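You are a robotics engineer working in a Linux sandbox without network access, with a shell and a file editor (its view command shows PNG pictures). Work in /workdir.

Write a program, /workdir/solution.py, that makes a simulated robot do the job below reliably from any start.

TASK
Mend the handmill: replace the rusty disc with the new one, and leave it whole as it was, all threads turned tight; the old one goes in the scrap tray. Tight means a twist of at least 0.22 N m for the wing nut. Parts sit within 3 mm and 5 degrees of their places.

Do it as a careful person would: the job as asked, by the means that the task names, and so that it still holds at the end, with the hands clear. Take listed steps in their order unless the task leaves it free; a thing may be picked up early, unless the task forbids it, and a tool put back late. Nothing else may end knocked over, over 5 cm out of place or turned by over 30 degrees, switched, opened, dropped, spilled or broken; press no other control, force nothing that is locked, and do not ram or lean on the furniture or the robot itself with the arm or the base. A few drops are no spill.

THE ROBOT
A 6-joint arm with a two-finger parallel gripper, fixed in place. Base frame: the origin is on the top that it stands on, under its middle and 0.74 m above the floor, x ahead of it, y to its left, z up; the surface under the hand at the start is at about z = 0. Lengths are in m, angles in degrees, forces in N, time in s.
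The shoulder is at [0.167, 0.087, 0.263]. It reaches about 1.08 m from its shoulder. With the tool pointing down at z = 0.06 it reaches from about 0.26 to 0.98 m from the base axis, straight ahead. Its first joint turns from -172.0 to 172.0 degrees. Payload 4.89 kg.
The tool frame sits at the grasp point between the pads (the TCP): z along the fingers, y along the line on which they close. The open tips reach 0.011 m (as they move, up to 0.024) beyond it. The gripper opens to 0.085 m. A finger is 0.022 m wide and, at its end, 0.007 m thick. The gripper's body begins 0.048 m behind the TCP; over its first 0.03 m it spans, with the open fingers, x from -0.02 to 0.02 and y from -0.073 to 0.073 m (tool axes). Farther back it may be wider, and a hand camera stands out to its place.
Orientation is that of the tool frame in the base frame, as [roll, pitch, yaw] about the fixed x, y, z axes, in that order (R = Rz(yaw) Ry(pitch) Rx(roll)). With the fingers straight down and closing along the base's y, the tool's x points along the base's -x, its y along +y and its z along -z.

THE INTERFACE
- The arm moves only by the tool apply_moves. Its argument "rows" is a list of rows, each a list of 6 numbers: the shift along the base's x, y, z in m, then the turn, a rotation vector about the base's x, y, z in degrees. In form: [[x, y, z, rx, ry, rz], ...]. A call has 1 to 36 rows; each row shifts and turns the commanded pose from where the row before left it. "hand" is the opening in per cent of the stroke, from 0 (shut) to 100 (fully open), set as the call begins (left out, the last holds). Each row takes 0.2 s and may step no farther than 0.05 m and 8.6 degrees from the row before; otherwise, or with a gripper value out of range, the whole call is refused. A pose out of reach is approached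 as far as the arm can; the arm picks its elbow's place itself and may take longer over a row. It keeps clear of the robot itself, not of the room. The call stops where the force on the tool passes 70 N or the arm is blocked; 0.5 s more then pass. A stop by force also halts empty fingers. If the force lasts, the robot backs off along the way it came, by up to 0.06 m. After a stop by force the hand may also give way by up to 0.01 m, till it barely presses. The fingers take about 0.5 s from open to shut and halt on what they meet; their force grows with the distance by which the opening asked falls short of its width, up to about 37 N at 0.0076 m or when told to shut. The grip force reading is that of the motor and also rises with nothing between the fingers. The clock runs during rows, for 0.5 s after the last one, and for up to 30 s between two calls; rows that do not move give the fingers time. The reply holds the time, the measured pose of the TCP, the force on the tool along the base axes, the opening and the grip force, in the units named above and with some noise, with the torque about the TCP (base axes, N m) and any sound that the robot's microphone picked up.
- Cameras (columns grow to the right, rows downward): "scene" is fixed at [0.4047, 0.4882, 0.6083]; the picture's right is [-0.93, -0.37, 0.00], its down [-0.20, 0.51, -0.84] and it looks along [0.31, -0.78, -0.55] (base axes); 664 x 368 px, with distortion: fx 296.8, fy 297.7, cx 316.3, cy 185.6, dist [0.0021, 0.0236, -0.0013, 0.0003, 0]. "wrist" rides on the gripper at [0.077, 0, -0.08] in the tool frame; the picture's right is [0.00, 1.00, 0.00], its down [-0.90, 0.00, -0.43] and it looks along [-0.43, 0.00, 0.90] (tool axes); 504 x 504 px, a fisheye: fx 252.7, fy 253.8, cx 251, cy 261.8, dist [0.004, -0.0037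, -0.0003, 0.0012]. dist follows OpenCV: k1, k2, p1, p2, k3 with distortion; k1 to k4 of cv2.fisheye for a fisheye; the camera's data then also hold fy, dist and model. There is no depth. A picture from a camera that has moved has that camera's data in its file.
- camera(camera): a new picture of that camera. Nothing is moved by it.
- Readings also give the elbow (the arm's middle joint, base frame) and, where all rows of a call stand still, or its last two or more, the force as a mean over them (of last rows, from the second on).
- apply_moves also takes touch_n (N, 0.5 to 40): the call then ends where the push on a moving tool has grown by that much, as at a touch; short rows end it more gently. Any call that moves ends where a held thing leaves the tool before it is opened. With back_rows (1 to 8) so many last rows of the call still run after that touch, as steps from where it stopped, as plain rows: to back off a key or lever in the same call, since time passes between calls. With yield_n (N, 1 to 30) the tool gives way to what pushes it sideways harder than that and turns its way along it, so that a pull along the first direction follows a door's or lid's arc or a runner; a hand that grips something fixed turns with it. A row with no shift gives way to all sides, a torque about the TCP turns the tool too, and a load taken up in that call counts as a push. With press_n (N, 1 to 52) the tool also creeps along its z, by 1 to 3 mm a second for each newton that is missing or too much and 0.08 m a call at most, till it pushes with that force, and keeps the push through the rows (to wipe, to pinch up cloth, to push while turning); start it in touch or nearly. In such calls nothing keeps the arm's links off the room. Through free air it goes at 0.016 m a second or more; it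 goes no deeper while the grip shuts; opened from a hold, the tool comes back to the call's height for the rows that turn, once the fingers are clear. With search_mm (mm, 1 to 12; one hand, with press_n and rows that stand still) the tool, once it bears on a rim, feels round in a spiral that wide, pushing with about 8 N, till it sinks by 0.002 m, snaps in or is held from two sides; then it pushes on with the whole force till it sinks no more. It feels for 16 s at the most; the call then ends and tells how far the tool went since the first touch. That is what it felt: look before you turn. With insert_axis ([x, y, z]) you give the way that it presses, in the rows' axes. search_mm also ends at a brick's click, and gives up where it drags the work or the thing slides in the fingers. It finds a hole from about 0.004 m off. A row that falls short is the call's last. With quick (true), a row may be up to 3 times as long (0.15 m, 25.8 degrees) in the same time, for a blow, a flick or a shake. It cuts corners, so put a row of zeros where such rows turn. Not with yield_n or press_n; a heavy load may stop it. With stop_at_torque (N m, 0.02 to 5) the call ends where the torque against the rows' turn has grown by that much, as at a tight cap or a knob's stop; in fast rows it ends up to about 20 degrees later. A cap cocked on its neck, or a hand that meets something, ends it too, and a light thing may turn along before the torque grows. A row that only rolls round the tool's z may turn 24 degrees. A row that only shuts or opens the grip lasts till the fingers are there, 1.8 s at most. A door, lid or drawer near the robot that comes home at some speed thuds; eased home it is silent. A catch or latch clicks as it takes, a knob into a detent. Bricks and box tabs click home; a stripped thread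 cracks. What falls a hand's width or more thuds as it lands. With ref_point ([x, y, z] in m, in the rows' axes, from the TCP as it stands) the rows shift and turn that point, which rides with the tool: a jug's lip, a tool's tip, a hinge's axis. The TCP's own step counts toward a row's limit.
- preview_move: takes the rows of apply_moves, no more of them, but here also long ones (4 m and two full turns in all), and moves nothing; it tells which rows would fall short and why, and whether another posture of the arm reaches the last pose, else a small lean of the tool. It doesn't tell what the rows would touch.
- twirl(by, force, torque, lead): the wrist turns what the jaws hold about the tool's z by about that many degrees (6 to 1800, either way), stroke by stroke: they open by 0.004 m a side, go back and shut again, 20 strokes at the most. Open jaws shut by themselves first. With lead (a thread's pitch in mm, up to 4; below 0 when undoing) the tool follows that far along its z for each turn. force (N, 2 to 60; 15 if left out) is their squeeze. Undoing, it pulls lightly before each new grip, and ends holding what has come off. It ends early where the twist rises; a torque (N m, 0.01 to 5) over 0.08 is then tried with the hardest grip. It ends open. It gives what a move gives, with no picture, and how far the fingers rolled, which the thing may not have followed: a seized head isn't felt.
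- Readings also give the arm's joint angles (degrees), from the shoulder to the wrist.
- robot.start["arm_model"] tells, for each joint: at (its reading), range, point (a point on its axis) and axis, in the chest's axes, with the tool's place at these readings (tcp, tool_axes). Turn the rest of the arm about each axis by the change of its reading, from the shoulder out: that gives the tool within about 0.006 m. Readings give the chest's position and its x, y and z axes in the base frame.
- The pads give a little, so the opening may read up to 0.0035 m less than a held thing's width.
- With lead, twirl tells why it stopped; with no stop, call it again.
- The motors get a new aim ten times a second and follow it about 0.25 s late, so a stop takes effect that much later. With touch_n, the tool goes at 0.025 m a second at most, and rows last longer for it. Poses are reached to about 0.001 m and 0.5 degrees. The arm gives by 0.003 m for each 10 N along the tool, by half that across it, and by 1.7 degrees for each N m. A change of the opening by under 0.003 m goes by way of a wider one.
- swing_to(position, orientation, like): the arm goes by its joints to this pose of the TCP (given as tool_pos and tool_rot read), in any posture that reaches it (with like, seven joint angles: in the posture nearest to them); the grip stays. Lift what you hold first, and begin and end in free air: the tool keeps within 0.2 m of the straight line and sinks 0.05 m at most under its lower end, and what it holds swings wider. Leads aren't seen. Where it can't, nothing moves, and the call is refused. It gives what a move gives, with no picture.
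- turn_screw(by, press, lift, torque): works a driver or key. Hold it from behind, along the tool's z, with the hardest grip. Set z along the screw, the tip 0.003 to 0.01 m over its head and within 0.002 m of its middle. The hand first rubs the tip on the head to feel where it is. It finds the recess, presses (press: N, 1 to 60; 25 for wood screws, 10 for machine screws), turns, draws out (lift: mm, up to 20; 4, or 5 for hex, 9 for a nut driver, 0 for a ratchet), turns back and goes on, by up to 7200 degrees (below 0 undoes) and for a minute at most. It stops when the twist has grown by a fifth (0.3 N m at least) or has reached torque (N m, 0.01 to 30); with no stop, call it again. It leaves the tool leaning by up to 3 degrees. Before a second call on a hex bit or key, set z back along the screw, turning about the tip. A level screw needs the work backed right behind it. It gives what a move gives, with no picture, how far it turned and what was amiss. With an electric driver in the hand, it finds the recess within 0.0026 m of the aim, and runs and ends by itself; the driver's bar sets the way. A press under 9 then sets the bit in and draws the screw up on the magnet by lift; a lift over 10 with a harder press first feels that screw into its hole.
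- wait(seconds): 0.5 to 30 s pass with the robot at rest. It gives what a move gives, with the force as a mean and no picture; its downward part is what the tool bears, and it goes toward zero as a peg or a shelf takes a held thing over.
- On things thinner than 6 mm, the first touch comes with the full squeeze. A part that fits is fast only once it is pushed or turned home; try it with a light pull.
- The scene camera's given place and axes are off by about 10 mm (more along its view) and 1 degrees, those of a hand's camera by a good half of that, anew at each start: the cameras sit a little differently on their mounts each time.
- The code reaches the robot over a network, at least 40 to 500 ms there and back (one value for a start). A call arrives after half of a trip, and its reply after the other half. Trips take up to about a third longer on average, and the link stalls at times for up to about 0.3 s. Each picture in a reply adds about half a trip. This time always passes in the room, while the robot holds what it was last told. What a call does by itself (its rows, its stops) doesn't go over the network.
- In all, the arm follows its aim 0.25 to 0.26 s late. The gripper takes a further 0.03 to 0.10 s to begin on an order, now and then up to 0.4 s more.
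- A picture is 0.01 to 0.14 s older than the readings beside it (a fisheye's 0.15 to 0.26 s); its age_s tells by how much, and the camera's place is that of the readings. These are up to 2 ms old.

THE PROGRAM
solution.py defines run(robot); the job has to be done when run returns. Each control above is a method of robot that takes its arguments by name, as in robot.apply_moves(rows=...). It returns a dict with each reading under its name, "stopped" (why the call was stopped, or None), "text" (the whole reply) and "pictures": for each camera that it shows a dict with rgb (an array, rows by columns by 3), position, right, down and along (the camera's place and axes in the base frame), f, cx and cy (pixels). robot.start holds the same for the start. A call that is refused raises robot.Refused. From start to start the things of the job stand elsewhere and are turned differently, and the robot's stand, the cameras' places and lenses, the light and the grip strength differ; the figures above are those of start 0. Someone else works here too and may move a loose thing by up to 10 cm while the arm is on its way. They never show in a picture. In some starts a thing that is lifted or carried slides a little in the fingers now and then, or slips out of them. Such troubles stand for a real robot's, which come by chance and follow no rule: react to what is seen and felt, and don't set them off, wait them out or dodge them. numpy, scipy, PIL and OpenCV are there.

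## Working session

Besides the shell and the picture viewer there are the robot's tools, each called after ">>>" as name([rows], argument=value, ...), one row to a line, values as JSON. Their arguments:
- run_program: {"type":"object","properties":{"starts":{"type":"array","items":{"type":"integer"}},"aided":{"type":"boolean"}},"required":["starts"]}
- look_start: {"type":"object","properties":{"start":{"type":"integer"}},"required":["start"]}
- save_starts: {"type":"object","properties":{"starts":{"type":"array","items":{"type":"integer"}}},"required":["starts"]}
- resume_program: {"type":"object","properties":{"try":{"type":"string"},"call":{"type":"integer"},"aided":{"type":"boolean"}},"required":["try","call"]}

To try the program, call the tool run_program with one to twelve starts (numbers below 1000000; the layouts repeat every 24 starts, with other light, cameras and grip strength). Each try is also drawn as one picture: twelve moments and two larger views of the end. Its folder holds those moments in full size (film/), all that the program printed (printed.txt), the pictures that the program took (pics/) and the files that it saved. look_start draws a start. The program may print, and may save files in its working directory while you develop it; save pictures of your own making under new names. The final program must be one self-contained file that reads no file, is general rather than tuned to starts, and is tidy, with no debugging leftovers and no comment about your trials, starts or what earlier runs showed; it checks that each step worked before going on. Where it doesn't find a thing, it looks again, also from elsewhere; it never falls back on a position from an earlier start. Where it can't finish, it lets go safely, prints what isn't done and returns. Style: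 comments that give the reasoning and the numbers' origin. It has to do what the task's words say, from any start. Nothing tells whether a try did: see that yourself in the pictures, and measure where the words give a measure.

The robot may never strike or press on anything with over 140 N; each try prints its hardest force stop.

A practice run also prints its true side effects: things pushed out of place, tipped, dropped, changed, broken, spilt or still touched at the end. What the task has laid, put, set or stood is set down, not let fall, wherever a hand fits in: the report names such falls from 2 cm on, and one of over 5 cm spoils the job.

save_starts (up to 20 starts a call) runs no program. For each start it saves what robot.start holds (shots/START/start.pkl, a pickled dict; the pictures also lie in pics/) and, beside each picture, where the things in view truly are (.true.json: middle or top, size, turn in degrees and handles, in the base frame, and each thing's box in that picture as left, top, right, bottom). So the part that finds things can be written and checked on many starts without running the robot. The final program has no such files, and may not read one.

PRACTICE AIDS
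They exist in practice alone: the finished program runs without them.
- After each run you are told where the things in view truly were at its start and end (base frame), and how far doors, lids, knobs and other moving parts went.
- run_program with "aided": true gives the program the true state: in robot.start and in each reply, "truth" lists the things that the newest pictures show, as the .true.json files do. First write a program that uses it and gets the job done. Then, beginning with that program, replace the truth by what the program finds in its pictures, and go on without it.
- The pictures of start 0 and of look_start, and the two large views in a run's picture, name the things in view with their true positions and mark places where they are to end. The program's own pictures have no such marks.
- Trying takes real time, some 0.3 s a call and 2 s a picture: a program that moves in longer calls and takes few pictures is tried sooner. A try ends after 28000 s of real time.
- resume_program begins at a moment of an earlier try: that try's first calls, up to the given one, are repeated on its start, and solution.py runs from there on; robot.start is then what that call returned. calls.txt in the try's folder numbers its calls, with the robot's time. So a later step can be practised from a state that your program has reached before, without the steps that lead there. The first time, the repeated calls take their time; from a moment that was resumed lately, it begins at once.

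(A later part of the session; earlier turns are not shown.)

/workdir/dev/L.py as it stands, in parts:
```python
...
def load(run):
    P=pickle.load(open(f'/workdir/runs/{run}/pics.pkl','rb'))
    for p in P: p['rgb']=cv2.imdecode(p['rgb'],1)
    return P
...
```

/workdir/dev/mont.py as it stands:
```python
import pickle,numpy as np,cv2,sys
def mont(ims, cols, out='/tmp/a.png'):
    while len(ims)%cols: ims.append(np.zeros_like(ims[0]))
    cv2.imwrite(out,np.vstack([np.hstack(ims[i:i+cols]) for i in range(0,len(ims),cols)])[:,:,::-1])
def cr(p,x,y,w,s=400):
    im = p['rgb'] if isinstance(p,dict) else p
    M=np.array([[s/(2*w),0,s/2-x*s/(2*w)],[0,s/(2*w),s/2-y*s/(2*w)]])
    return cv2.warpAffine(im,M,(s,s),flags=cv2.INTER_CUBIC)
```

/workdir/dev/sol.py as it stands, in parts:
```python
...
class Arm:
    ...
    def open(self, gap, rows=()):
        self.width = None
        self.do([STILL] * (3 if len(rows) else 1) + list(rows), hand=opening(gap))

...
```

```bash
cd /workdir; sed -n 268,308p dev/p4.py; cat dev/p3.py; cat dev/dbg.py
```

```text
        if not square:
            self.held = tool.inv() * pose
        elif abs(change.t[2]) > 0.002:  # less is within the error of the fit
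            self.held = self.held * Pose(change.t * UP)
        return square and self.held.t[2] < part.hold + 0.006

    def free_place(self, part):
        """A level place for a part, clear of the others and of all that is tall, well within reach."""
        size = {self.yoke: 0.085, self.new: 0.055}.get(part, 0.035)
        reach, to_mill = apart(self.map, self.arm.axis), apart(self.map, self.mill.t)
        side = bearing(self.map[..., :2] - self.arm.axis)
        lacks = [3 * (size + 0.01 - self.flat), 0.14 - self.clearance, 0.21 + size - to_mill,
                 3 * (0.33 - reach), 0.2 * (0.39 - reach), reach - 0.72, 0.015 * (abs(side - 4) - 76),
                 size + 0.13 - apart(self.map, self.tray.t)]
        for other in self.lying_about(part):
            lacks.append(size + {self.yoke: 0.15, self.new: 0.1}.get(other, 0.08) - apart(self.map, other.pose.t))
        cost = np.maximum(lacks, 0).sum(0) + 0.02 * to_mill - 0.3 * self.floor
        y, x = np.unravel_index(cost.argmin(), cost.shape)
        return self.map[y, x] + self.floor[y, x] * UP

    def set_down(self, part, goal):
        """Lower the held part to the tool pose goal and let go; tells whether it came to rest there."""
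        arm = self.arm
        self.go(raised(goal, 0.028))
        if not arm.feel_down(0.05) or arm.tool.t[2] > goal.t[2] + 0.016:
            return False
        rest = arm.tool * self.held
        part.pose = level(np.r_[rest.t[:2], np.clip(rest.t[2], 0, 0.01)], rest.yaw)
        self.let_go(part)
        return True

    def park(self, part):
        for _ in range(TRIES):
            self.sits_well(part)
            place = self.free_place(part)
            if self.set_down(part, self.best([level(place, yaw) * self.held.inv() for yaw in range(0, 360, 20)])):
                return True
            self.flat = np.minimum(self.flat, apart(self.map, place) - 0.06)  # something lies there
            self.arm.shift(0.06 * UP)
        raise Stuck(f'there is no place for the {part.name}')



# ---------------------------------------------------------------- the arm

class Stuck(Exception):
    """The job cannot go on."""


class Slipped(Exception):
    """The held part has left the fingers."""


STILL = [0.0] * 6
DOWN = np.diag([1.0, -1.0, -1.0])
STROKE = 0.085         # of the gripper
WRIST_OFFSET = 0.1333  # the wrist runs this far beside the plane of the first joint
ROLL_LIMIT = 170       # the last joint ends at 175
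SWING_LIMIT = -101     # some 5 degrees farther to the right the arm meets the robot's body
GIVE = 0.00015         # m for each N across the tool
CRUISE = 0.25          # at this height the camera swings clear over the leaflet


def pointing_down(point, yaw):
    """The tool with its fingers straight down and its camera on the side of yaw."""
    return Pose(point, turn('z', yaw) @ DOWN)


def raised(pose, dz):
    return Pose(pose.t + dz * UP, pose.R)


def at_least(pose, z):
    return raised(pose, max(0, z - pose.t[2]))


def row(a, b):
    return np.r_[b.t - a.t, Rot.from_matrix(b.R @ a.R.T).as_rotvec(degrees=True)]


def roll_rows(angle, step=23):
    """Rows that roll the downward tool clockwise, which is the way to tighten."""
    count = int(abs(angle) / step) + 1
    return [[0, 0, 0, 0, 0, -angle / count]] * count


def opening(gap):
    return float(np.clip(100 * gap / STROKE, 0, 100))


class Arm:
    """Moves are planned from the commanded pose, aim: each call lands some 0.5 mm off it, at random."""

    def __init__(self, robot):
        self.robot = robot
        self.axis = np.array(robot.start['arm_model']['point'][0][:2])
        self.width = None  # of what the fingers hold
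        self.wary = 0.0    # added room for the elbow, once it has met something
        self.read(robot.start)
        self.aim = self.tool

    def read(self, reply):
        self.tool = Pose(reply['tool_pos'], turn('xyz', reply['tool_rot']))
        self.gap = reply['finger_gap']
        self.force = np.array(reply.get('mean force', reply['force']))
        self.twist = reply['wrist_torque'][2]

    def outward(self, point):
        return heading(bearing(point[:2] - self.axis))

    def swing(self, point):
        """The first joint's angle with the tool straight over a point."""
        beside = np.arcsin(min(1, WRIST_OFFSET / apart(point, self.axis)))
        return bearing(self.outward(point)) - np.degrees(beside)

    def roll(self, pose):
        """The last joint's angle at a pose of the tool."""
        return wrap(self.swing(pose.t) + 180 - pose.yaw)

    def rolled(self, point, roll):
        return pointing_down(point, self.swing(point) + 180 - roll)

    def wide(self, pose, more=0.0):
        """The nearest pose at which the arm has room to swing.

        The upper arm leans back by 15 degrees at most there, so the elbow sweeps no wider than the
        robot's own foot and walls behind are safe. To the left it must also pass the robot's body.
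        """
        least = np.interp(pose.t[2], (0.14, 0.2, 0.25, 0.33, 0.4), (0.3, 0.335, 0.365, 0.39, 0.405))
        least += np.interp(self.swing(pose.t), (0, 20), (0, 0.04)) + self.wary + more
        point = np.r_[self.axis, pose.t[2]] + np.clip(apart(pose.t, self.axis), least, 0.8) * self.outward(pose.t)
        hub = Pose(np.r_[self.axis, 0])
        point = (hub * level((0, 0, 0), max(0, SWING_LIMIT - self.swing(point))) * hub.inv())(point)
        return Pose(point, turn('z', self.swing(point) - self.swing(pose.t)) @ pose.R)

    def path(self, poses, step=0.04, angle=8.0):
        """Rows through the poses that go round the base and never wind the wrist past its end."""
        rows, here = [], self.aim
        for a, b in zip([here, *poses], poses):
            spin = self.swing(b.t) - self.swing(a.t) - self.roll(b) + self.roll(a)
            ends = np.array([[apart(p.t, self.axis), bearing(self.outward(p.t)), p.t[2], yaw,
                              *Rot.from_matrix(pointing_down(p.t, p.yaw).R.T @ p.R).as_rotvec(degrees=True)]
                             for p, yaw in ((a, a.yaw), (b, a.yaw + spin))])
            change = ends[1] - ends[0]
            length = np.linalg.norm(change[:3] * [1, np.radians(ends[:, 0].max()), 1])
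            count = int(np.ceil(max(length / step, (abs(spin) + np.linalg.norm(change[4:])) / angle) - 1e-6))
            for r, side, z, yaw, *lean in np.linspace(*ends, count + 1)[1:]:
                there = pointing_down(np.r_[self.axis, z] + r * heading(side), yaw)
                there = there * Pose(R=Rot.from_rotvec(lean, degrees=True).as_matrix())
                rows.append(row(here, there))
                here = there
        return rows

    def route(self, goal, clear):
        """Waypoints up, across and down, or None if out of reach; clear gives the safe height over a point."""
        ends, ways = [self.aim, goal], []
        if apart(self.aim.t, goal.t) < 0.15 and abs(self.roll(goal) - self.roll(self.aim)) < 50:
            height = max(clear(p.t) for p in ends)
            ways.append([at_least(p, height) for p in ends] + [goal])
        low = [at_least(p, clear(p.t)) for p in ends]
        for more in (0, 0.04):
            ways.append([low[0], *(self.wide(at_least(p, CRUISE), more) for p in ends), low[1], goal])
        for way in ways:
            rows = np.array(self.path(way, 0.12, 25) + [STILL])
            if 'would fall short' not in self.robot.preview_move(rows=rows.tolist()):
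                return way
        return None

    def do(self, rows, **options):
        """Run rows. Returns why they were stopped, if they were."""
        for first in range(0, len(rows), 36):
            batch = np.array(rows[first:first + 36], float)
            reply = self.robot.apply_moves(rows=batch.tolist(), **options)
            self.read(reply)
            for step in batch:
                self.aim = Pose(self.aim.t + step[:3], Rot.from_rotvec(step[3:], degrees=True).as_matrix() @ self.aim.R)
            miss = abs(row(self.aim, self.tool))
            if reply['stopped'] or 'press_n' in options or miss[:3].max() > 0.008 or miss[3:].max() > 3:
                self.aim = self.tool
            if self.width and self.gap < self.width - 0.004:
                self.width = None
                raise Slipped
            if reply['stopped']:
                return reply['stopped']
        return None

    def travel(self, goal, clear, **options):
        """Go to a pose; tells whether the arm got there."""
        for _ in range(3):
            way = self.route(goal, clear)
            if way is None:
                break
            stopped = self.do(self.path(way) + [STILL], **options)
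            if not stopped and np.linalg.norm(self.tool.t - goal.t) < 0.008:
                self.aim = Pose(0.75 * self.aim.t + 0.25 * self.tool.t, self.aim.R)  # errors don't pile up
                return True
            if stopped and 'held thing' not in stopped:  # never push on: ease off and leave more room
                self.wary += 0.03
                if self.wary > 0.07 or self.shift(0.03 * self.outward(self.tool.t) + 0.01 * UP, 0.01, touch_n=15):
                    raise Stuck('something is in the way of the arm')
        return False

    def shift(self, vector, step=0.02, still=0, **options):
        count = int(np.linalg.norm(vector) / step) + 1
        return self.do([[*(np.array(vector) / count), 0, 0, 0]] * count + [STILL] * still, **options)

    def feel_down(self, distance, force=3, step=0.004):
        """Go down till the tool touches; tells whether it did."""
        start = self.aim
        touched = bool(self.shift(-distance * UP, step, touch_n=force))
        if touched:
            self.aim = raised(start, self.tool.t[2] - start.t[2])
        return touched

    def weigh(self):
        self.do([STILL] * 3)
        return self.force

    def open(self, gap, rows=()):
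        self.width = None
        self.do([STILL] * (3 if len(rows) else 1) + list(rows), hand=opening(gap))

    def grip(self, width):
        """Close on something of a known width, with the full squeeze; tells whether it is there."""
        self.do([STILL] * 3, hand=opening(width - 0.012))
        if self.gap > width + 0.003:  # the fingers may be slow to start
            self.do([STILL] * 2)
        self.width = width if abs(self.gap - width) < 0.003 else None
        return bool(self.width)


# ================= development harness =================
import pickle as _pk, sys as _sys, traceback as _tb, time as _time
np.set_printoptions(suppress=True, precision=1, linewidth=200)
_LOG = open('log.txt', 'w'); _PICS = []; _S = {'truth': None, 't': 0, 'n': 0, 'job': None}
def _log(*a): print(*a, file=_LOG, flush=True)
def _P(p): return 'None' if p is None else f'<{p.t[0]*1e3:.1f} {p.t[1]*1e3:.1f} {p.t[2]*1e3:.1f} y{p.yaw:.1f} t{p.tilt:.1f}>'
def _stack():
    return '.'.join(f.name for f in _tb.extract_stack()[:-2] if f.name in _NAMES and f.name not in ('mend', 'do', 'look_from', 'go', 'move', 'fetch', 'shift'))[-48:]
class _Proxy:
    def __init__(s, r): s.r = r; s.start = r.start; s.Refused = r.Refused
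    def preview_move(s, **k):
        _S['n'] += 1; o = s.r.preview_move(**k)
        if 'would fall short' in o: _log(f"  #{_S['n']} preview {_stack()} n{len(k['rows'])} {o['text'][:110]}")
        return o
    def camera(s, **k):
        _S['n'] += 1; o = s.r.camera(**k); p = dict(o['pictures'][k['camera']]); j = _S['job']
        T = o.get('truth'); _S['truth'] = T['things'] if isinstance(T, dict) else T
        p.update(tool=(j.arm.tool.t, j.arm.tool.R), gap=j.arm.gap, truth=_S['truth'], tag=_stack(), fix=j.fix, time=_S['t'])
        p['rgb'] = cv2.imencode('.png', p['rgb'])[1]; _PICS.append(p); return o
    def apply_moves(s, **k):
        _S['n'] += 1; o = s.r.apply_moves(**k); _S['t'] = o['time']; rows = np.array(k['rows'])
        extra = [l for l in o['text'].split('\n') if not l.startswith(('time', 'tool_', 'force', 'mean force', 'wrist_', 'finger_', 'gripper_', 'joint', 'elbow', 'chest'))]
        extra = ' '.join(extra).replace("the force on the tool changed by as much as was asked; the commanded pose now lies on the row's line, as far along as the tool got", 'TOUCH')
        opt = ' '.join(f'{a[:5]}={v:.3g}' for a, v in k.items() if a != 'rows' and np.isscalar(v))
        f = o.get('mean force', o['force'])
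        _log(f"  #{_S['n']} {o['time']:.0f}s {_stack()} n{len(rows)} dz{rows[:,2].sum()*1e3:.1f} rz{rows[:,5].sum():.0f} {opt} -> {np.array(o['tool_pos'])*1e3} j{o['joint angles'][-1]:.1f} F{np.array(f)} T{o['wrist_torque']} g{o['finger_gap']*1e3:.1f}/{o['gripper_force']:.0f} {extra[:260]}")
        return o
def _err(name, pose, period=360):
    c = [t for t in _S['truth'] or [] if name in t['name'] and 'centre' in t]
    if not c or pose is None: return ''
    h = {'wing nut': .012, 'yoke': .039}.get(name, .013); q = pose((0, 0, h)); t = min(c, key=lambda t: np.linalg.norm(q - t['centre']))
    return f"err {(q - t['centre'])*1e3} yaw {wrap(pose.yaw - t['yaw'], period):.1f} truetilt {t['tilt']}"
def _after(name, job, a, r):
    if name == 'locate_mill':
        c = [t for t in _S['truth'] or [] if 'body' in t['name']]
        return _P(job.mill) + (f" err {(job.mill((0,.0095,.07)) - c[0]['centre'])*1e3} {wrap(job.mill.yaw - c[0]['yaw']):.1f}" if c else '')
    if name == 'locate': return f'{a[0].name} {_P(a[0].pose)} {_err(a[0].name, a[0].pose, a[0].period)}'
    if name == 'nut_on': return f'{_P(r)} {_err("wing nut", r, 180)}'
    if name == 'sits_well': return f'{a[0].name} {r} ' + f"held {_P(job.held)} share {_S.get('share', 0):.2f} "  + 'held:' + _err(a[0].name, job.arm.tool * job.held, a[0].period)
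    if name == 'survey': return f'fix {job.fix*1e3} tray {_P(job.tray)} new {_P(job.new.pose)}'
    if name == 'free_place': return f'{r*1e3}'
    if name == 'make_out': return f'{_P(r[0])} {r[1]:.2f}'
    return f'{getattr(a[0], "name", a[0] if np.isscalar(a[0]) else "") if a else ""} {_P(r) if isinstance(r, Pose) else r if np.isscalar(r) or isinstance(r, tuple) else ""}'
_NAMES = {n for c in (Job, Arm) for n in vars(c) if not n.startswith('_')}
def _wrap(name):
    f = getattr(Job, name)
    def g(job, *a, **k):
        try: r = f(job, *a, **k)
        except (Slipped, Stuck) as e: _log(f"{_S['t']:.0f}s {name} RAISED {type(e).__name__} {e}"); raise
        _log(f"{_S['t']:.0f}s {name}: {_after(name, job, a, r)}"); return r
    setattr(Job, name, g)
for _n in [n for n in vars(Job) if n in _NAMES and n not in ('picture', 'look_from', 'look_round', 'look_at', 'awkward', 'room', 'assembly', 'surroundings', 'unclaimed', 'best', 'clear', 'go', 'lying_about', 'fetch', 'straddle', 'fork', 'mend', 'let_go')]: _wrap(_n)
_init = Job.__init__
def _init2(job, robot): _init(job, robot); _S['job'] = job
Job.__init__ = _init2
_fit = fit
def fit(views, parts, *a, **k):
    r = _fit(views, parts, *a, **k)
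    _S['shares'] = (_S.get('shares', []) + [r[1]])[-3:]; _S['share'] = max(_S['shares'])
    if len(parts) > 1 or parts[0][0] is BODY: _log(f'    fit {_P(r[0])} {r[1]:.2f}')
    return r
_run = run
def run(robot):
    try: _run(_Proxy(robot))
    except Exception: print(_tb.format_exc()[-400:])
    finally:
        j = _S['job']; print('t', _S['t'], 'calls', _S['n'])
        _pk.dump(_PICS, open('pics.pkl', 'wb')); _pk.dump({k: v for k, v in vars(j).items() if isinstance(v, np.ndarray)}, open('maps.pkl', 'wb'))
```

```bash
cd /workdir; cat dev/p1.py dev/p2.py; cat dev/L.py
```

```text
"""Mend the handmill: swap its rusty disc for the new one and screw it together again.

Lengths are in m and angles in degrees unless noted; the shapes of the parts are in mm.
"""
import itertools

import cv2
import numpy as np
from scipy import ndimage
from scipy.optimize import least_squares
from scipy.spatial import ConvexHull
from scipy.spatial.transform import Rotation as Rot


# ---------------------------------------------------------------- geometry

UP = np.array([0.0, 0.0, 1.0])


def wrap(angle, period=360.0):
    return (angle + period / 2) % period - period / 2


def turn(axis, angle):
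    return Rot.from_euler(axis, angle, degrees=True).as_matrix()


def heading(angle):
    return turn('z', angle)[:, 0]


def bearing(vector):
    return np.degrees(np.arctan2(vector[..., 1], vector[..., 0]))


def apart(a, b):
    """Distance seen from above."""
    return np.linalg.norm(np.asarray(a)[..., :2] - np.asarray(b)[..., :2], axis=-1)


class Pose:
    """A rigid placement: calling it maps points, multiplying chains placements."""

    def __init__(self, t=(0, 0, 0), R=np.eye(3)):
        self.t, self.R = np.array(t, float), np.array(R, float)
        self.yaw = bearing(self.R[:, 0])
        self.tilt = np.degrees(np.arccos(np.clip(self.R[2, 2], -1, 1)))

    def __call__(self, points):
        return np.asarray(points) @ self.R.T + self.t

    def __mul__(self, other):
        return Pose(self(other.t), self.R @ other.R)

    def inv(self):
        return Pose(-self.R.T @ self.t, self.R.T)


def level(t, yaw):
    return Pose(t, turn('z', yaw))


# ---------------------------------------------------------------- the parts

BRIGHT, DULL, VAGUE = 1, 2, 3  # stands out from the wood / does not / is not to be trusted


class Solid:
    """A convex piece of a part, given by its corners in mm."""

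    def __init__(self, corners, finish=BRIGHT):
        self.corners, self.finish = np.array(corners, float) / 1000, finish
        planes = np.unique(ConvexHull(self.corners).equations.round(7), axis=0)
        self.normals, self.offsets = planes[:, :3], planes[:, 3]
        self.middle = (self.corners.min(0) + self.corners.max(0)) / 2
        self.radius = np.linalg.norm(self.corners - self.middle, axis=1).max()


def rod(rings, x=0, finish=BRIGHT, sides=20):
    """An upright turned piece; rings are (radius, z)."""
    angles = np.arange(sides) * 2 * np.pi / sides
    return Solid([(x + r * np.cos(a), r * np.sin(a), z) for r, z in rings for a in angles], finish)


def pipe(rings, z):
    """A turned piece that lies along y; rings are (radius, y)."""
    angles = np.arange(20) * np.pi / 10
    return Solid([(r * np.cos(a), y, z + r * np.sin(a)) for r, y in rings for a in angles])


def box(xs, ys, zs, finish=BRIGHT):
    return Solid(list(itertools.product(xs, ys, zs)), finish)


# Sizes are measured from close pictures. A part's origin is the middle of its foot, with x
# along the nut's wings, the yoke's bar or the mill's two studs.
WING = ((6, 3), (17, 10), (21, 16), (21, 19.5), (15.5, 24), (11, 20), (6, 10))
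NUT = [rod([(7.5, 0), (7.5, 12)]), rod([(4.3, -0.05), (4.3, 12.05)], 0, DULL),
       *(Solid([(side * x, y, z) for y in (-2.5, 2.5) for x, z in WING]) for side in (-1, 1))]
YOKE = [box((-56, 56), (-8.5, 8.5), (36, 49.5)), rod([(13, 34.5), (13, 51)]),
        rod([(4, 51), (4, 62)]), box((-3.5, 3.5), (-14, 14), (60, 75)),
        *(rod([(11, 0), (11, 50)], x) for x in (-64, 64)),
        *(rod([(4.6, -0.05), (4.6, 50.05)], x, DULL) for x in (-64, 64))]
BODY = [rod([(49, 74), (49, 86)], sides=40), box((-78, 78), (-13.5, 13.5), (66, 76)),
        box((-36, 36), (108, 116), (16, 82)), pipe([(14, 0), (14, 80)], 47),
        pipe([(14, 80), (18, 108)], 47), pipe([(17, -45), (22, -76)], 47),
        *(rod([(4, 76), (4, 142)], x) for x in (-64, 64))]
PLATE, HUB = [(45, 0), (45, 4.5), (16, 9)], [(16, 5), (16, 26)]
DISC = [rod(PLATE, sides=40), rod(HUB, 0, VAGUE)]
DULL_DISC = [rod(PLATE, 0, DULL, 40), rod(HUB, 0, DULL)]
TRAY = [box((-85, 85), (-75, 75), (0, 24))]
BOARD = [box((-130, 130), (-150, 150), (0, 10))]

DISC_SEAT, YOKE_SEAT = Pose((0, 0, 0.086)), Pose((0, 0, 0.078))  # in the mill's frame
NUT_SEATS = [Pose((-0.064, 0, 0.128)), Pose((0.064, 0, 0.128))]
WHOLE_MILL = [(BODY, Pose()), (DULL_DISC, DISC_SEAT), (YOKE, YOKE_SEAT),
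              *((NUT, seat) for seat in NUT_SEATS)]


def trace(eye, rays, scene):
    """Cast rays into a list of (solids, pose): the depth, item and finish that each meets."""
    shape, rays = rays.shape[:-1], rays.reshape(-1, 3)
    depth, owner = np.full(len(rays), np.inf), np.full(len(rays), -1)
    look = np.zeros(len(rays), int)
    for item, (solids, pose) in enumerate(scene):
        origin, d = pose.inv()(eye), rays @ pose.R
        for solid in solids:
            c = solid.middle - origin
            near = np.flatnonzero(c @ c - (d @ c) ** 2 < solid.radius ** 2)
            slope = d[near] @ solid.normals.T + 1e-12
            t = -(solid.normals @ origin + solid.offsets) / slope
            front = np.where(slope < 0, t, -np.inf)
            enter, leave = front.max(1), np.where(slope > 0, t, np.inf).min(1)
            hit = (enter > 0) & (enter < leave) & (enter < depth[near])
            i, face = near[hit], front[hit].argmax(1)
            depth[i], owner[i], look[i] = enter[hit], item, solid.finish
            if solid.finish == BRIGHT:  # steel that mirrors the table takes on its colour
                bounce = rays[i, 2] - 2 * slope[hit, face] * (solid.normals[face] @ pose.R[2])
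                look[i[bounce < -0.55]] = DULL
    return depth.reshape(shape), owner.reshape(shape), look.reshape(shape)


# ---------------------------------------------------------------- pictures

def sample(image, px):
    px = px.astype(np.float32)
    return cv2.remap(image, px[..., 0], px[..., 1], cv2.INTER_LINEAR)


def grid(centre, half, cell, z=0.0):
    """The points of a square plan around centre."""
    steps = np.arange(-round(half / cell), round(half / cell) + 1) * cell
    x, y = np.meshgrid(centre[0] + steps, centre[1] + steps)
    return np.dstack([x, y, np.full_like(x, z)])


def ramp(value, none, full):
    return np.clip((value - none) / (full - none), 0, 1).astype(np.float32)


class View:
    """A picture with its camera and the colour maps that tell the things apart."""

    def __init__(self, picture, fix=np.zeros(6)):
        self.picture = picture
        self.focal = np.array([picture['f'], picture.get('fy', picture['f'])])
        self.centre = np.array([picture['cx'], picture['cy']])
        self.fisheye = picture.get('model') == 'fisheye'
        self.radial = np.array(picture['dist'][:4 if self.fisheye else 2])
        self.hand = []
        self.mount(fix)
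        r, g, b = np.moveaxis(cv2.GaussianBlur(picture['rgb'].astype('f4'), (0, 0), 0.6) + 4, 2, 0)
        self.light = np.log((r + g + b) / 3)
        self.tint = np.dstack([r - 1.08 * b, b])  # first layer: zero on steel, however bright
        # log(R/B) is near 0.1 on steel and over 0.45 on wood and rust; log(R/G) less half of
        # that is about -0.04 on the table, 0.03 on the board, 0.1 on rust and 0.4 on the tray.
        self.warm = np.log(r / b)
        self.ruddy = np.log(r / g) - self.warm / 2
        wood = self.ruddy[(self.warm > 0.45) & (self.ruddy < 0.02)]
        if wood.size > 5000:  # the table gives away the camera's colour cast
            self.ruddy -= np.percentile(wood, 30) + 0.045
        y, x = np.indices(r.shape)
        self.seen = np.ones(r.shape, np.float32)
        self.clear = self.seen
        if self.fisheye:  # the image circle; the fingers stand in its lower two fifths
            self.seen = (np.hypot(x - self.centre[0], y - self.centre[1]) < 255).astype('f4')
            self.clear = self.seen * (y < self.centre[1] + 45)

    def mount(self, fix):
        """Place the camera, with a shift and turn of its own axes as the correction."""
        axes = np.column_stack([self.picture[key] for key in ('right', 'down', 'along')])
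        axes = Rot.from_matrix(axes).as_matrix()
        self.eye = self.picture['position'] + axes @ fix[:3]
        self.axes = axes @ Rot.from_rotvec(fix[3:]).as_matrix()

    def stretch(self, t):
        return 1 + t * t * np.polyval(self.radial[::-1], t * t)

    def project(self, points):
        q = (np.asarray(points) - self.eye) @ self.axes
        r = np.hypot(q[..., 0], q[..., 1]) + 1e-12
        t = np.minimum(np.arctan2(r, q[..., 2]), 1.3)
        t = t if self.fisheye else np.tan(t)
        return q[..., :2] * (t * self.stretch(t) / r)[..., None] * self.focal + self.centre

    def rays(self, px):
        m = (np.asarray(px, float) - self.centre) / self.focal
        t = r = np.linalg.norm(m, axis=-1, keepdims=True) + 1e-12
        for _ in range(4):
            t = r / self.stretch(t)
        t = t if self.fisheye else np.arctan(t)
        return np.concatenate([m * np.sin(t) / r, np.cos(t)], -1) @ self.axes.T

    def on_table(self, px):
        d = self.rays(px)
        return self.eye - d * self.eye[2] / np.minimum(d[..., 2:], -1e-3)


def steel(view):
    return ramp(view.warm, 0.46, 0.18)


def red(view):
    return ramp(view.ruddy, 0.18, 0.3)


def rust(view):
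    return ramp(view.ruddy, 0.01, 0.08) * ramp(view.warm, 0.25, 0.4) * (1 - red(view))


def table_wood(view):
    return ramp(view.ruddy, 0.012, -0.012) * ramp(view.warm, 0.3, 0.4)


def board_wood(view):
    return ramp(view.ruddy, -0.012, 0.012) * ramp(view.warm, 0.25, 0.35) * (1 - red(view))


def plan(views, colour, points):
    """A colour map at these points: 0.5 where all views show it, -0.5 where none does."""
    total, weight = 0, 0
    for view in views:
        px = view.project(points)
        total = total + sample((colour(view) - 0.5) * view.clear, px)
        weight = weight + sample(view.clear, px)
    return total / np.maximum(weight, 1)


def likeness(views, colour, scene, centre, half, cell, yaws):
    """How well a level thing would match at each yaw and each cell of a square, up to 1.

    The thing's top view is cut into layers, and each is compared with the pictures as they
    fall on a plane at that height: the colour should be on the thing and not just beside it.
    """
    size = max(apart(pose(s.corners), (0, 0)).max() for solids, pose in scene for s in solids)
    rays = grid((0, 0), size + 5 * cell, cell, -9.0)  # seen from 9 m above
    depth, _, look = trace(9 * UP, rays / np.linalg.norm(rays, axis=2, keepdims=True), scene)
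    inside = (look == BRIGHT) | (look == VAGUE)
    distance, nearest = ndimage.distance_transform_edt(~inside, return_indices=True)
    beside = (distance > 1) & (distance <= 4.5)
    weights = (inside / inside.sum() - beside / beside.sum()).astype(np.float32)
    layers = np.round((9 - depth[tuple(nearest)]) / (3 * cell)) * 3 * cell
    margin = len(weights) // 2
    scores = 0
    for z in np.unique(layers[weights != 0]):
        shown = plan(views, colour, grid(centre, (round(half / cell) + margin) * cell, cell, centre[2] + z))
        spins = (cv2.getRotationMatrix2D((margin, margin), -float(yaw), 1) for yaw in yaws)
        stencils = (cv2.warpAffine(weights * (layers == z), spin, weights.shape) for spin in spins)
        scores = scores + np.array([cv2.matchTemplate(shown, s, cv2.TM_CCORR) for s in stencils])
    return scores


def spot(views, cues, centre, half, cell, yaws=(0,), count=1, spacing=0.05):
    """The best few places for a thing as (score, pose); its cues are (colour, scene) pairs."""
    scores = np.mean([likeness(views, *cue, centre, half, cell, yaws) for cue in cues], axis=0)
    points, found = grid(centre, half, cell, centre[2]), []
    for _ in range(count):
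        k, y, x = np.unravel_index(scores.argmax(), scores.shape)
        found.append((float(scores[k, y, x]), level(points[y, x], yaws[k])))
        scores[:, apart(points, points[y, x]) < spacing] = -1
    return found


def outline(view, scene, own):
    """Points on the borders where the first items of a scene show steel, and the way out of it."""
    corners = view.project(np.vstack([pose(s.corners) for solids, pose in scene[:own] for s in solids]))
    low, high = np.maximum(corners.min(0) - 8, 0), np.minimum(corners.max(0) + 8, view.seen.shape[::-1])
    if (high - low).min() < 8:
        return np.zeros((0, 3)), np.zeros((0, 2))
    step = max(0.5, np.sqrt(np.prod(high - low)) / 220)
    px = np.dstack(np.meshgrid(np.arange(low[0], high[0], step), np.arange(low[1], high[1], step)))
    depth, owner, look = trace(view.eye, view.rays(px), scene)
    mine = ((look == BRIGHT) & (owner < own)).astype(np.float32)
    vague = (look == VAGUE) | ((look == BRIGHT) & (owner >= own)) | (sample(view.seen, px) < 1)
    vague = ndimage.maximum_filter(vague, 2 * int(2.5 / step) + 1)
    gy, gx = np.gradient(cv2.GaussianBlur(mine, (0, 0), 1.5))
    edge = (mine > ndimage.binary_erosion(mine, border_value=1)) & ~vague & (np.hypot(gx, gy) > 0.15)
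    out = -np.c_[gx[edge], gy[edge]]
    out /= np.linalg.norm(out, axis=1, keepdims=True)
    border = px[edge] + out * step / 2 * np.abs(out).max(1, keepdims=True)
    return view.eye + view.rays(border) * depth[edge][:, None], out


def edges(view, px, out, reach):
    """How many pixels along out the picture turns from steel to wood, and whether it does."""
    s = np.arange(-reach - 2, reach + 2.01, 0.5)
    tint, blue = np.moveaxis(sample(view.tint, px[:, None] + s[None, :, None] * out[:, None]), 2, 0)
    rise, s = tint[:, 4:] - tint[:, :-4], s[3:-3]
    a, b, c = rise[:, :-2], rise[:, 1:-1], rise[:, 2:]
    peaks = (b >= a) & (b > c) & (b > 0.11 * blue[:, 6:])
    best = (peaks * b * np.exp(-0.5 * (s / reach) ** 2)).argmax(1)
    a, b, c, found = (m[np.arange(len(px)), best] for m in (a, b, c, peaks))
    return s[best] + 0.5 * np.clip(0.5 * (a - c) / np.minimum(a - 2 * b + c, -1e-6), -1, 1), found


def fit(views, parts, start, play, others=(), axes=np.eye(3), reaches=(8, 4, 2.5, 2)):
    """Move parts, a list of (solids, pose), as one till their outline meets that in the views.

    play is how far they may be from start: mm along and degrees about the given axes.
    others hide them or stand behind them. Returns the pose and the share of outline that fits.
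    """
    play = np.array(play) * np.repeat([0.001, np.pi / 180], 3)

    def moved(x):
        step = x[:6] * play
        return Pose(start.t + axes @ step[:3], Rot.from_rotvec(axes @ step[3:]).as_matrix() @ start.R)

    def across(x):  # the last unknown is the tenths of a pixel by which blur swells the steel
        pose = moved(x)
        return np.concatenate([(v.project(pose(p)) * out).sum(1) for v, p, out in marks]) + 0.1 * x[6]

    x = np.zeros(7)
    for reach in reaches:
        pose, marks = moved(x), []
        for view in views:
            scene = [(solids, pose * place) for solids, place in parts] + list(others) + view.hand
            points, out = outline(view, scene, len(parts))
            if len(points):
                marks.append((view, pose.inv()(points), out))
        if not marks:
            return pose, 0.0
        for width in (reach, max(2, reach / 2)):
            found = [edges(v, v.project(moved(x)(p)), out, width) for v, p, out in marks]
            offset, ok = map(np.concatenate, zip(*found))
            aim = across(x) - 0.1 * x[6] + offset
            for _ in range(4):  # Gauss-Newton; some ten neighbouring points tell as much as one
                miss = across(x) - aim
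                slope = np.column_stack([(across(x + d * 1e-3) - aim - miss) * 1e3 for d in np.eye(7)])
                weighted = slope.T * (0.1 * ok / (1 + (4 * miss / width) ** 2))
                x = x - np.linalg.solve(weighted @ slope + np.eye(7), weighted @ miss + x)
    return moved(x), float(np.mean(ok & (abs(across(x) - aim) < 1.2)))


def along_ribs(views, pose):
    """Turn a disc's pose onto its eight ribs; every other one is square to its hole."""
    angle, r = np.meshgrid(np.radians(np.arange(0, 360, 0.5)), np.arange(23, 40))
    points = pose(np.dstack([r * np.cos(angle), r * np.sin(angle), 12.5 - 0.155 * r]) / 1000)
    lines = 0
    for view in views:
        light = sample(view.light, view.project(points))
        lines = lines + abs(light - ndimage.median_filter(light, (1, 41), mode='wrap')).mean(0)
    lines = ndimage.gaussian_filter1d(lines.reshape(8, -1).sum(0), 4, mode='wrap')
    return pose * level((0, 0, 0), wrap(lines.argmax() / 2, 45))


def grain_matches(views, centre, reach):
    """Pixels at which two views show the same grain of the table, away from the mill at centre."""
    cell, half = 0.0012, 12
    points, margin = grid(centre, 0.36, cell), half + reach
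    usable = np.pad(apart(points, centre)[margin:-margin, margin:-margin] > 0.16, margin)
    maps = []
    for view in views:
        px = view.project(points)
        light = sample(view.light, px)
        grain = cv2.GaussianBlur(light, (0, 0), 0.6) - cv2.GaussianBlur(light, (0, 0), 4)
        shown = ndimage.minimum_filter(sample(view.clear, px), 2 * half + 1) > 0.99
        maps.append((np.clip(grain, -0.06, 0.06), shown & usable))
    matches = []
    for i, j in itertools.combinations(range(len(views)), 2):
        (first, first_shown), (second, second_shown) = maps[i], maps[j]
        corners = cv2.goodFeaturesToTrack(first, 250, 0.01, 14, blockSize=15,
                                          mask=(first_shown & second_shown).astype(np.uint8))
        pairs = []
        for x, y in () if corners is None else corners[:, 0].astype(int):
            scores = cv2.matchTemplate(second[y - margin:y + margin + 1, x - margin:x + margin + 1],
                                       first[y - half:y + half + 1, x - half:x + half + 1],
                                       cv2.TM_CCOEFF_NORMED)
            _, top, _, (u, v) = cv2.minMaxLoc(scores)
            if top < 0.7 or not (0 < u < 2 * reach and 0 < v < 2 * reach):
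                continue
            n = scores[v - 1:v + 2, u - 1:u + 2]
            skew = (n[0, 2] + n[2, 0] - n[2, 2] - n[0, 0]) / 4
            bend = [[2 * top - n[1, 2] - n[1, 0], skew], [skew, 2 * top - n[2, 1] - n[0, 1]]]
            if np.linalg.eigvalsh(bend)[0] > 0.02:  # a peak, not a ridge along the grain
                peak = np.linalg.solve(bend, [n[1, 2] - n[1, 0], n[2, 1] - n[0, 1]]) / 2 + (u, v)
                pairs.append((points[y, x], points[y, x] + np.r_[(peak - reach) * cell, 0]))
        if pairs:
            here, there = np.swapaxes(pairs, 0, 1)
            matches.append((views[i], views[i].project(here), views[j], views[j].project(there)))
    return matches


def calibrate(views, centre):
    """Find how the wrist camera really sits, by making the table agree between the views.

    Returns the correction for View.mount and the number of matches that bear it out.
    """
    def misses(fix):
        for view in views:
            view.mount(fix)
        return np.concatenate([(b.project(a.on_table(here)) - there).ravel() for a, here, b, there in matches])

    fix = np.zeros(6)
    for reach, scales in ((24, (3, 1, 0.4)), (4, (0.3,))):
        matches = grain_matches(views, centre, reach)
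        if not matches:
            return fix, 0
        for scale in scales:
            fix = least_squares(misses, fix, loss='cauchy', f_scale=scale, x_scale=0.01).x
        agree = np.sum(np.linalg.norm(misses(fix).reshape(-1, 2), axis=1) < 0.8)
    return fix, int(agree)


def fingers(gap):
    """The room that the fingers take in the tool's frame, with a little to spare."""
    inner, tip = gap * 500 - 0.5, fingertips(gap) * 1000 + 1
    pads = [box((-12, 12), (side * inner, side * (inner + 11)), (-25, tip), VAGUE) for side in (-1, 1)]
    links = [box((-16, 16), (side * (inner + 4), side * (inner + 24)), (-50, tip - 24), VAGUE) for side in (-1, 1)]
    return pads + links


def fingertips(gap):
    """How far the fingers reach beyond the tool point: 24 mm shut, 22 half open, 11 open."""
    return 0.024 - 0.013 * (max(gap, 0) / 0.085) ** 2.7
import sys,pickle,json,time,os,glob; sys.path.insert(0,'/workdir/dev')
exec(''.join(open(f'/workdir/dev/{f}.py').read() for f in ('p1','p2','p3','p4','ov')))
from mont import *
np.set_printoptions(suppress=True,precision=1,linewidth=200)
def load(run):
    P=pickle.load(open(f'/workdir/runs/{run}/pics.pkl','rb'))
    for p in P: p['rgb']=cv2.imdecode(p['rgb'],1)
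    return P
def V(p,fix=None):
    v=View(p,p['fix'] if fix is None else fix); v.tool=Pose(*p['tool']); v.hand=[(fingers(p['gap']),v.tool)]; return v
def tru(p,name): return [t for t in p['truth'] if name in t['name'] and 'centre' in t]
def tpose(t):
    h={'wing nut':.012,'mill yoke':.039,'handmill body':0.07}.get(t['name'],.013)
    return level(t['centre'],t['yaw'])*Pose((0,-0.0095*(h==0.07),-h))
R=lambda p:f'<{(p.t*1000)} y{p.yaw:.1f} t{p.tilt:.1f}>'
```

```bash
cd /workdir; ls runs/022_start2; grep -v '^  #' runs/022_start2/log.txt | cut -c1-220
```

```text
calls.txt
film
film.png
log.txt
maps.pkl
pics
pics.pkl
printed.txt
solution.py
2s find_mill:  <176.0 498.0 0.0 y40.0 t0.0>
32s map_table:  
32s survey: fix [  0.8  -2.6  -6.4   7.2  -1.2 -10.2] tray <328.0 686.0 0.0 y20.0 t0.0> new <40.0 358.0 5.0 y0.0 t0.0>
    fit <171.3 487.6 0.0 y44.7 t0.0> 0.68
40s locate_mill: <171.3 487.6 0.0 y44.7 t0.0> err [ 0.6 -0.7  0. ] -0.3
40s make_room:  
    fit <170.9 487.3 0.0 y44.5 t0.0> 0.69
43s locate_mill: <170.9 487.3 0.0 y44.5 t0.0> err [ 0.3 -0.9  0. ] -0.5
46s nut_on: <125.3 442.5 129.1 y-135.2 t0.0> err [-0.7 -0.5  1.1] yaw -0.2 truetilt 0
153s unscrew: wing nut True
153s sits_well: wing nut True held <0.0 0.0 25.5 y90.0 t180.0> share 0.82 held:err [-0.5 -0.1 -1.1] yaw -1.8 truetilt 0
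153s free_place: [413. 526.   0.]
162s set_down: wing nut True
162s park: wing nut True
162s move: wing nut 
    fit <170.8 487.1 0.0 y44.9 t0.0> 0.63
168s locate_mill: <170.8 487.1 0.0 y44.9 t0.0> err [ 0.1 -0.2  0. ] -0.1
171s nut_on: <216.2 531.9 128.4 y44.4 t0.0> err [ 0.2 -0.1  0.4] yaw -0.6 truetilt 0
282s unscrew: wing nut True
282s sits_well: wing nut True held <0.0 0.0 25.5 y90.0 t180.0> share 0.72 held:err [ 0.2  0.8 -1.2] yaw -4.2 truetilt 2
282s free_place: [378. 356.   0.]
291s set_down: wing nut True
291s park: wing nut True
291s move: wing nut 
    fit <171.2 487.0 0.0 y44.6 t0.0> 0.67
296s locate_mill: <171.2 487.0 0.0 y44.6 t0.0> err [ 0.5 -1.2  0. ] -0.4
304s close_on: yoke True
306s take: yoke True
306s sits_well: yoke True held <-0.5 -0.0 85.4 y-90.0 t180.0> share 0.68 held:err [ 0.2 -0.3 -0.4] yaw -0.4 truetilt 0
306s free_place: [518. 556.   0.]
316s set_down: yoke True
316s park: yoke True
316s move: yoke 
    fit <170.4 487.3 0.0 y44.8 t0.0> 0.73
321s locate_mill: <170.4 487.3 0.0 y44.8 t0.0> err [-0.3 -1.   0. ] -0.2
326s close_on: rusty disc True
328s take: rusty disc True
331s locate_tray:  
337s set_down: rusty disc True
339s locate_tray:  
342s make_out: <335.0 690.1 9.1 y0.0 t0.0> 0.65
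342s locate: rusty disc <335.0 690.1 9.1 y0.0 t0.0> err [1.  0.1 5.1] yaw -15.0 truetilt 0
342s scrap: rusty disc True
342s move: rusty disc 
    fit <171.0 487.6 0.0 y44.9 t0.0> 0.61
346s locate_mill: <171.0 487.6 0.0 y44.9 t0.0> err [ 0.3 -0.6 -0. ] -0.1
349s make_out: <41.1 358.5 -0.7 y8.9 t0.0> 1.00
349s locate: new disc <41.1 358.5 -0.7 y8.9 t0.0> err [ 0.1  0.5 -0.7] yaw -0.1 truetilt 0
358s close_on: new disc True
359s take: new disc True
363s sits_well: new disc True held <0.8 -0.0 33.1 y-90.0 t180.0> share 0.89 held:err [-0.1  0.2 -0.7] yaw -0.3 truetilt 0
366s sink:  0.012632780659012188
371s sink:  0.001132780659012178
378s excess: new disc 0.0005430988705741047
378s fit_part: new disc True
378s move: new disc 
    fit <171.0 487.9 0.0 y44.8 t0.0> 0.61
381s locate_mill: <171.0 487.9 0.0 y44.8 t0.0> err [ 0.3 -0.3 -0. ] -0.2
386s make_out: <518.5 557.1 0.2 y0.0 t0.0> 0.81
386s locate: yoke <518.5 557.1 0.2 y0.0 t0.0> err [-0.5  0.1  0.2] yaw 0.0 truetilt 0
392s close_on: yoke True
394s take: yoke True
398s sits_well: yoke True held <0.6 -0.0 85.8 y-90.0 t180.0> share 0.72 held:err [-0.1 -0.5  0. ] yaw -0.2 truetilt 0
406s sink:  0.0005053323210458538
412s excess: yoke 0.0029000000000000137
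412s fit_part: yoke False
    fit <171.6 487.7 0.0 y44.8 t0.0> 0.56
415s locate_mill: <171.6 487.7 0.0 y44.8 t0.0> err [ 0.9 -0.6 -0. ] -0.2
420s close_on: yoke True
423s take: yoke True
424s sits_well: yoke True held <-0.2 0.0 87.2 y-90.0 t180.0> share 0.64 held:err [ 0.6 -0.3 -0.9] yaw -0.3 truetilt 1
432s sink:  -0.0010167784768372323
438s excess: yoke 0.0030000000000000027
438s fit_part: yoke False
    fit <171.4 487.6 0.0 y44.8 t0.0> 0.57
440s locate_mill: <171.4 487.6 0.0 y44.8 t0.0> err [ 0.7 -0.7 -0. ] -0.2
446s close_on: yoke True
449s take: yoke True
450s sits_well: yoke True held <0.9 0.0 88.7 y-90.0 t180.0> share 0.70 held:err [0.4 0.3 0.6] yaw -0.2 truetilt 0
457s sink:  0.0012989564814069043
463s excess: yoke 0.0029000000000000137
463s fit_part: yoke False
    fit <171.1 487.3 0.0 y44.8 t0.0> 0.56
466s locate_mill: <171.1 487.3 0.0 y44.8 t0.0> err [ 0.4 -1.  -0. ] -0.2
472s close_on: yoke True
474s take: yoke True
476s sits_well: yoke True held <0.3 -0.0 86.7 y-90.0 t180.0> share 0.70 held:err [-0.3  0.2  3.2] yaw -0.2 truetilt 0
482s sink:  0.00660123671278004
489s sink:  0.0034012367127800314
495s excess: yoke 0.0030000000000000027
495s fit_part: yoke False
    fit <171.2 487.6 0.0 y44.8 t0.0> 0.53
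498s locate_mill: <171.2 487.6 0.0 y44.8 t0.0> err [ 0.5 -0.6 -0. ] -0.2
503s close_on: yoke True
506s take: yoke True
507s sits_well: yoke True held <0.7 0.0 85.9 y-90.0 t180.0> share 0.66 held:err [-0.4  0.4  0.1] yaw -0.1 truetilt 1
514s sink:  0.0009384091826766805
521s excess: yoke 0.0029000000000000137
521s fit_part: yoke False
    fit <171.0 487.7 0.0 y44.7 t0.0> 0.55
524s locate_mill: <171.0 487.7 0.0 y44.7 t0.0> err [ 0.3 -0.5 -0. ] -0.3
529s close_on: yoke True
531s take: yoke True
533s sits_well: yoke True held <1.0 0.0 84.5 y-90.0 t180.0> share 0.71 held:err [-0.1 -0.2  2.6] yaw -0.6 truetilt 0
540s sink:  0.0030041111195071024
546s excess: yoke 0.0029000000000000137
546s fit_part: yoke False
546s move RAISED Stuck the yoke would not go where it should
548s withdraw:  
```

```bash
cd /workdir; for s in 0 3 5 6 7 10 14 17 22; do echo "== $s"; grep -E 'excess:|sink:' runs/022_start$s/log.txt | awk '{printf "%s %s %.1f | ", $2, ($2=="sink:"?"":$3), $NF*1000}'; echo; done; python3 - <<'E'
import json,glob
f=glob.glob('/workdir/shots/1/pics/*scene*.true.json')
print(f)
d=json.load(open(f[0]))
for t in (d['things'] if isinstance(d,dict) else d): print({k:v for k,v in t.items() if k!='box'})
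E
```

```text
== 0
sink:  13.7 | sink:  0.9 | excess: new 0.3 | sink:  0.5 | excess: yoke 3.0 | sink:  0.7 | excess: yoke 2.8 | sink:  2.7 | excess: yoke 2.8 | sink:  0.4 | excess: yoke 2.8 | sink:  0.9 | excess: yoke 3.1 | sink:  0.2 | excess: yoke 2.9 | 
== 3
sink:  13.1 | sink:  10.4 | sink:  0.1 | excess: new 0.3 | sink:  -0.2 | excess: yoke 2.9 | sink:  -0.2 | excess: yoke 2.7 | sink:  60.1 | sink:  0.3 | excess: yoke 2.8 | sink:  59.5 | sink:  0.3 | excess: yoke 2.8 | sink:  0.1 | excess: yoke 3.0 | sink:  0.2 | excess: yoke 3.0 | 
== 5
sink:  13.4 | sink:  3.2 | excess: new 0.4 | sink:  0.9 | excess: yoke 2.8 | sink:  2.7 | excess: yoke 2.8 | sink:  3.0 | excess: yoke 2.9 | sink:  2.9 | excess: yoke 2.6 | sink:  2.9 | excess: yoke 2.9 | sink:  59.5 | sink:  0.6 | excess: yoke 2.9 | 
== 6
sink:  14.4 | sink:  15.1 | sink:  -0.2 | excess: new 0.2 | sink:  61.3 | sink:  -1.0 | excess: yoke 2.9 | sink:  13.6 | sink:  1.4 | excess: yoke 3.0 | sink:  19.8 | sink:  0.3 | excess: yoke 2.7 | sink:  2.3 | excess: yoke 2.9 | sink:  60.4 | sink:  0.2 | excess: yoke 2.8 | sink:  0.2 | excess: yoke 2.8 | 
== 7
sink:  10.3 | sink:  12.3 | sink:  -0.6 | excess: new 0.1 | sink:  -0.5 | excess: yoke 2.8 | sink:  -0.8 | excess: yoke 2.9 | sink:  2.9 | excess: yoke 2.8 | sink:  -0.1 | excess: yoke 2.6 | sink:  -0.8 | excess: yoke 2.7 | sink:  -0.1 | excess: yoke 2.8 | 
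== 10
sink:  1.4 | excess: new 0.3 | sink:  0.3 | excess: yoke 2.9 | sink:  0.7 | excess: yoke 2.6 | sink:  -0.0 | excess: yoke 2.9 | sink:  0.3 | excess: yoke 3.0 | 
== 14
sink:  1.0 | excess: new 0.2 | sink:  0.0 | excess: yoke 2.9 | sink:  0.7 | excess: yoke 3.0 | sink:  0.4 | excess: yoke 2.8 | sink:  0.7 | excess: yoke 2.7 | 
== 17
sink:  13.0 | sink:  11.5 | sink:  -0.9 | excess: new 0.6 | sink:  -0.3 | excess: yoke 2.9 | sink:  3.2 | excess: yoke 2.8 | sink:  2.8 | excess: yoke 2.9 | sink:  0.3 | excess: yoke 3.0 | sink:  -0.0 | excess: yoke 2.8 | sink:  63.1 | sink:  3.1 | excess: yoke 3.0 | 
== 22
sink:  12.9 | sink:  11.1 | sink:  0.1 | excess: new 0.4 | sink:  -0.6 | excess: yoke 2.7 | sink:  2.8 | excess: yoke 2.7 | sink:  2.9 | excess: yoke 2.9 | sink:  3.2 | excess: yoke 3.0 | sink:  3.1 | excess: yoke 2.9 | sink:  3.2 | excess: yoke 2.5 | 
['/workdir/shots/1/pics/000_scene.true.json']
{'name': 'handmill body', 'centre': [0.446, -0.07, 0.07], 'size': [0.2, 0.24, 0.14], 'yaw': -76.0, 'tilt': 0, 'foot_top_z': [0.0, 0.14]}
{'name': 'new disc', 'centre': [0.297, 0.171, 0.023], 'size': [0.09, 0.09, 0.026], 'yaw': 9.0, 'tilt': 0, 'foot_top_z': [0.01, 0.036]}
{'name': 'mill yoke', 'centre': [0.436, -0.072, 0.117], 'size': [0.15, 0.028, 0.078], 'yaw': -76.0, 'tilt': 0, 'foot_top_z': [0.078, 0.156]}
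{'name': 'wing nut', 'centre': [0.421, -0.01, 0.14], 'size': [0.042, 0.016, 0.024], 'yaw': -76.0, 'tilt': 0, 'foot_top_z': [0.128, 0.152]}
{'name': 'wing nut', 'centre': [0.451, -0.134, 0.14], 'size': [0.042, 0.016, 0.024], 'yaw': -76.0, 'tilt': 0, 'foot_top_z': [0.128, 0.152]}
{'name': 'rusty disc', 'centre': [0.436, -0.072, 0.099], 'size': [0.09, 0.09, 0.026], 'yaw': -76.0, 'tilt': 0, 'foot_top_z': [0.086, 0.112]}
{'name': 'scrap tray', 'top': [0.624, -0.293, 0.004], 'size': [0.156, 0.136], 'yaw': -63.0}
{'name': 'scrap tray', 'centre': [0.624, -0.293, 0.014], 'size': [0.17, 0.15, 0.028], 'yaw': -63.0, 'tilt': 0, 'foot_top_z': [0.0, 0.028]}
```

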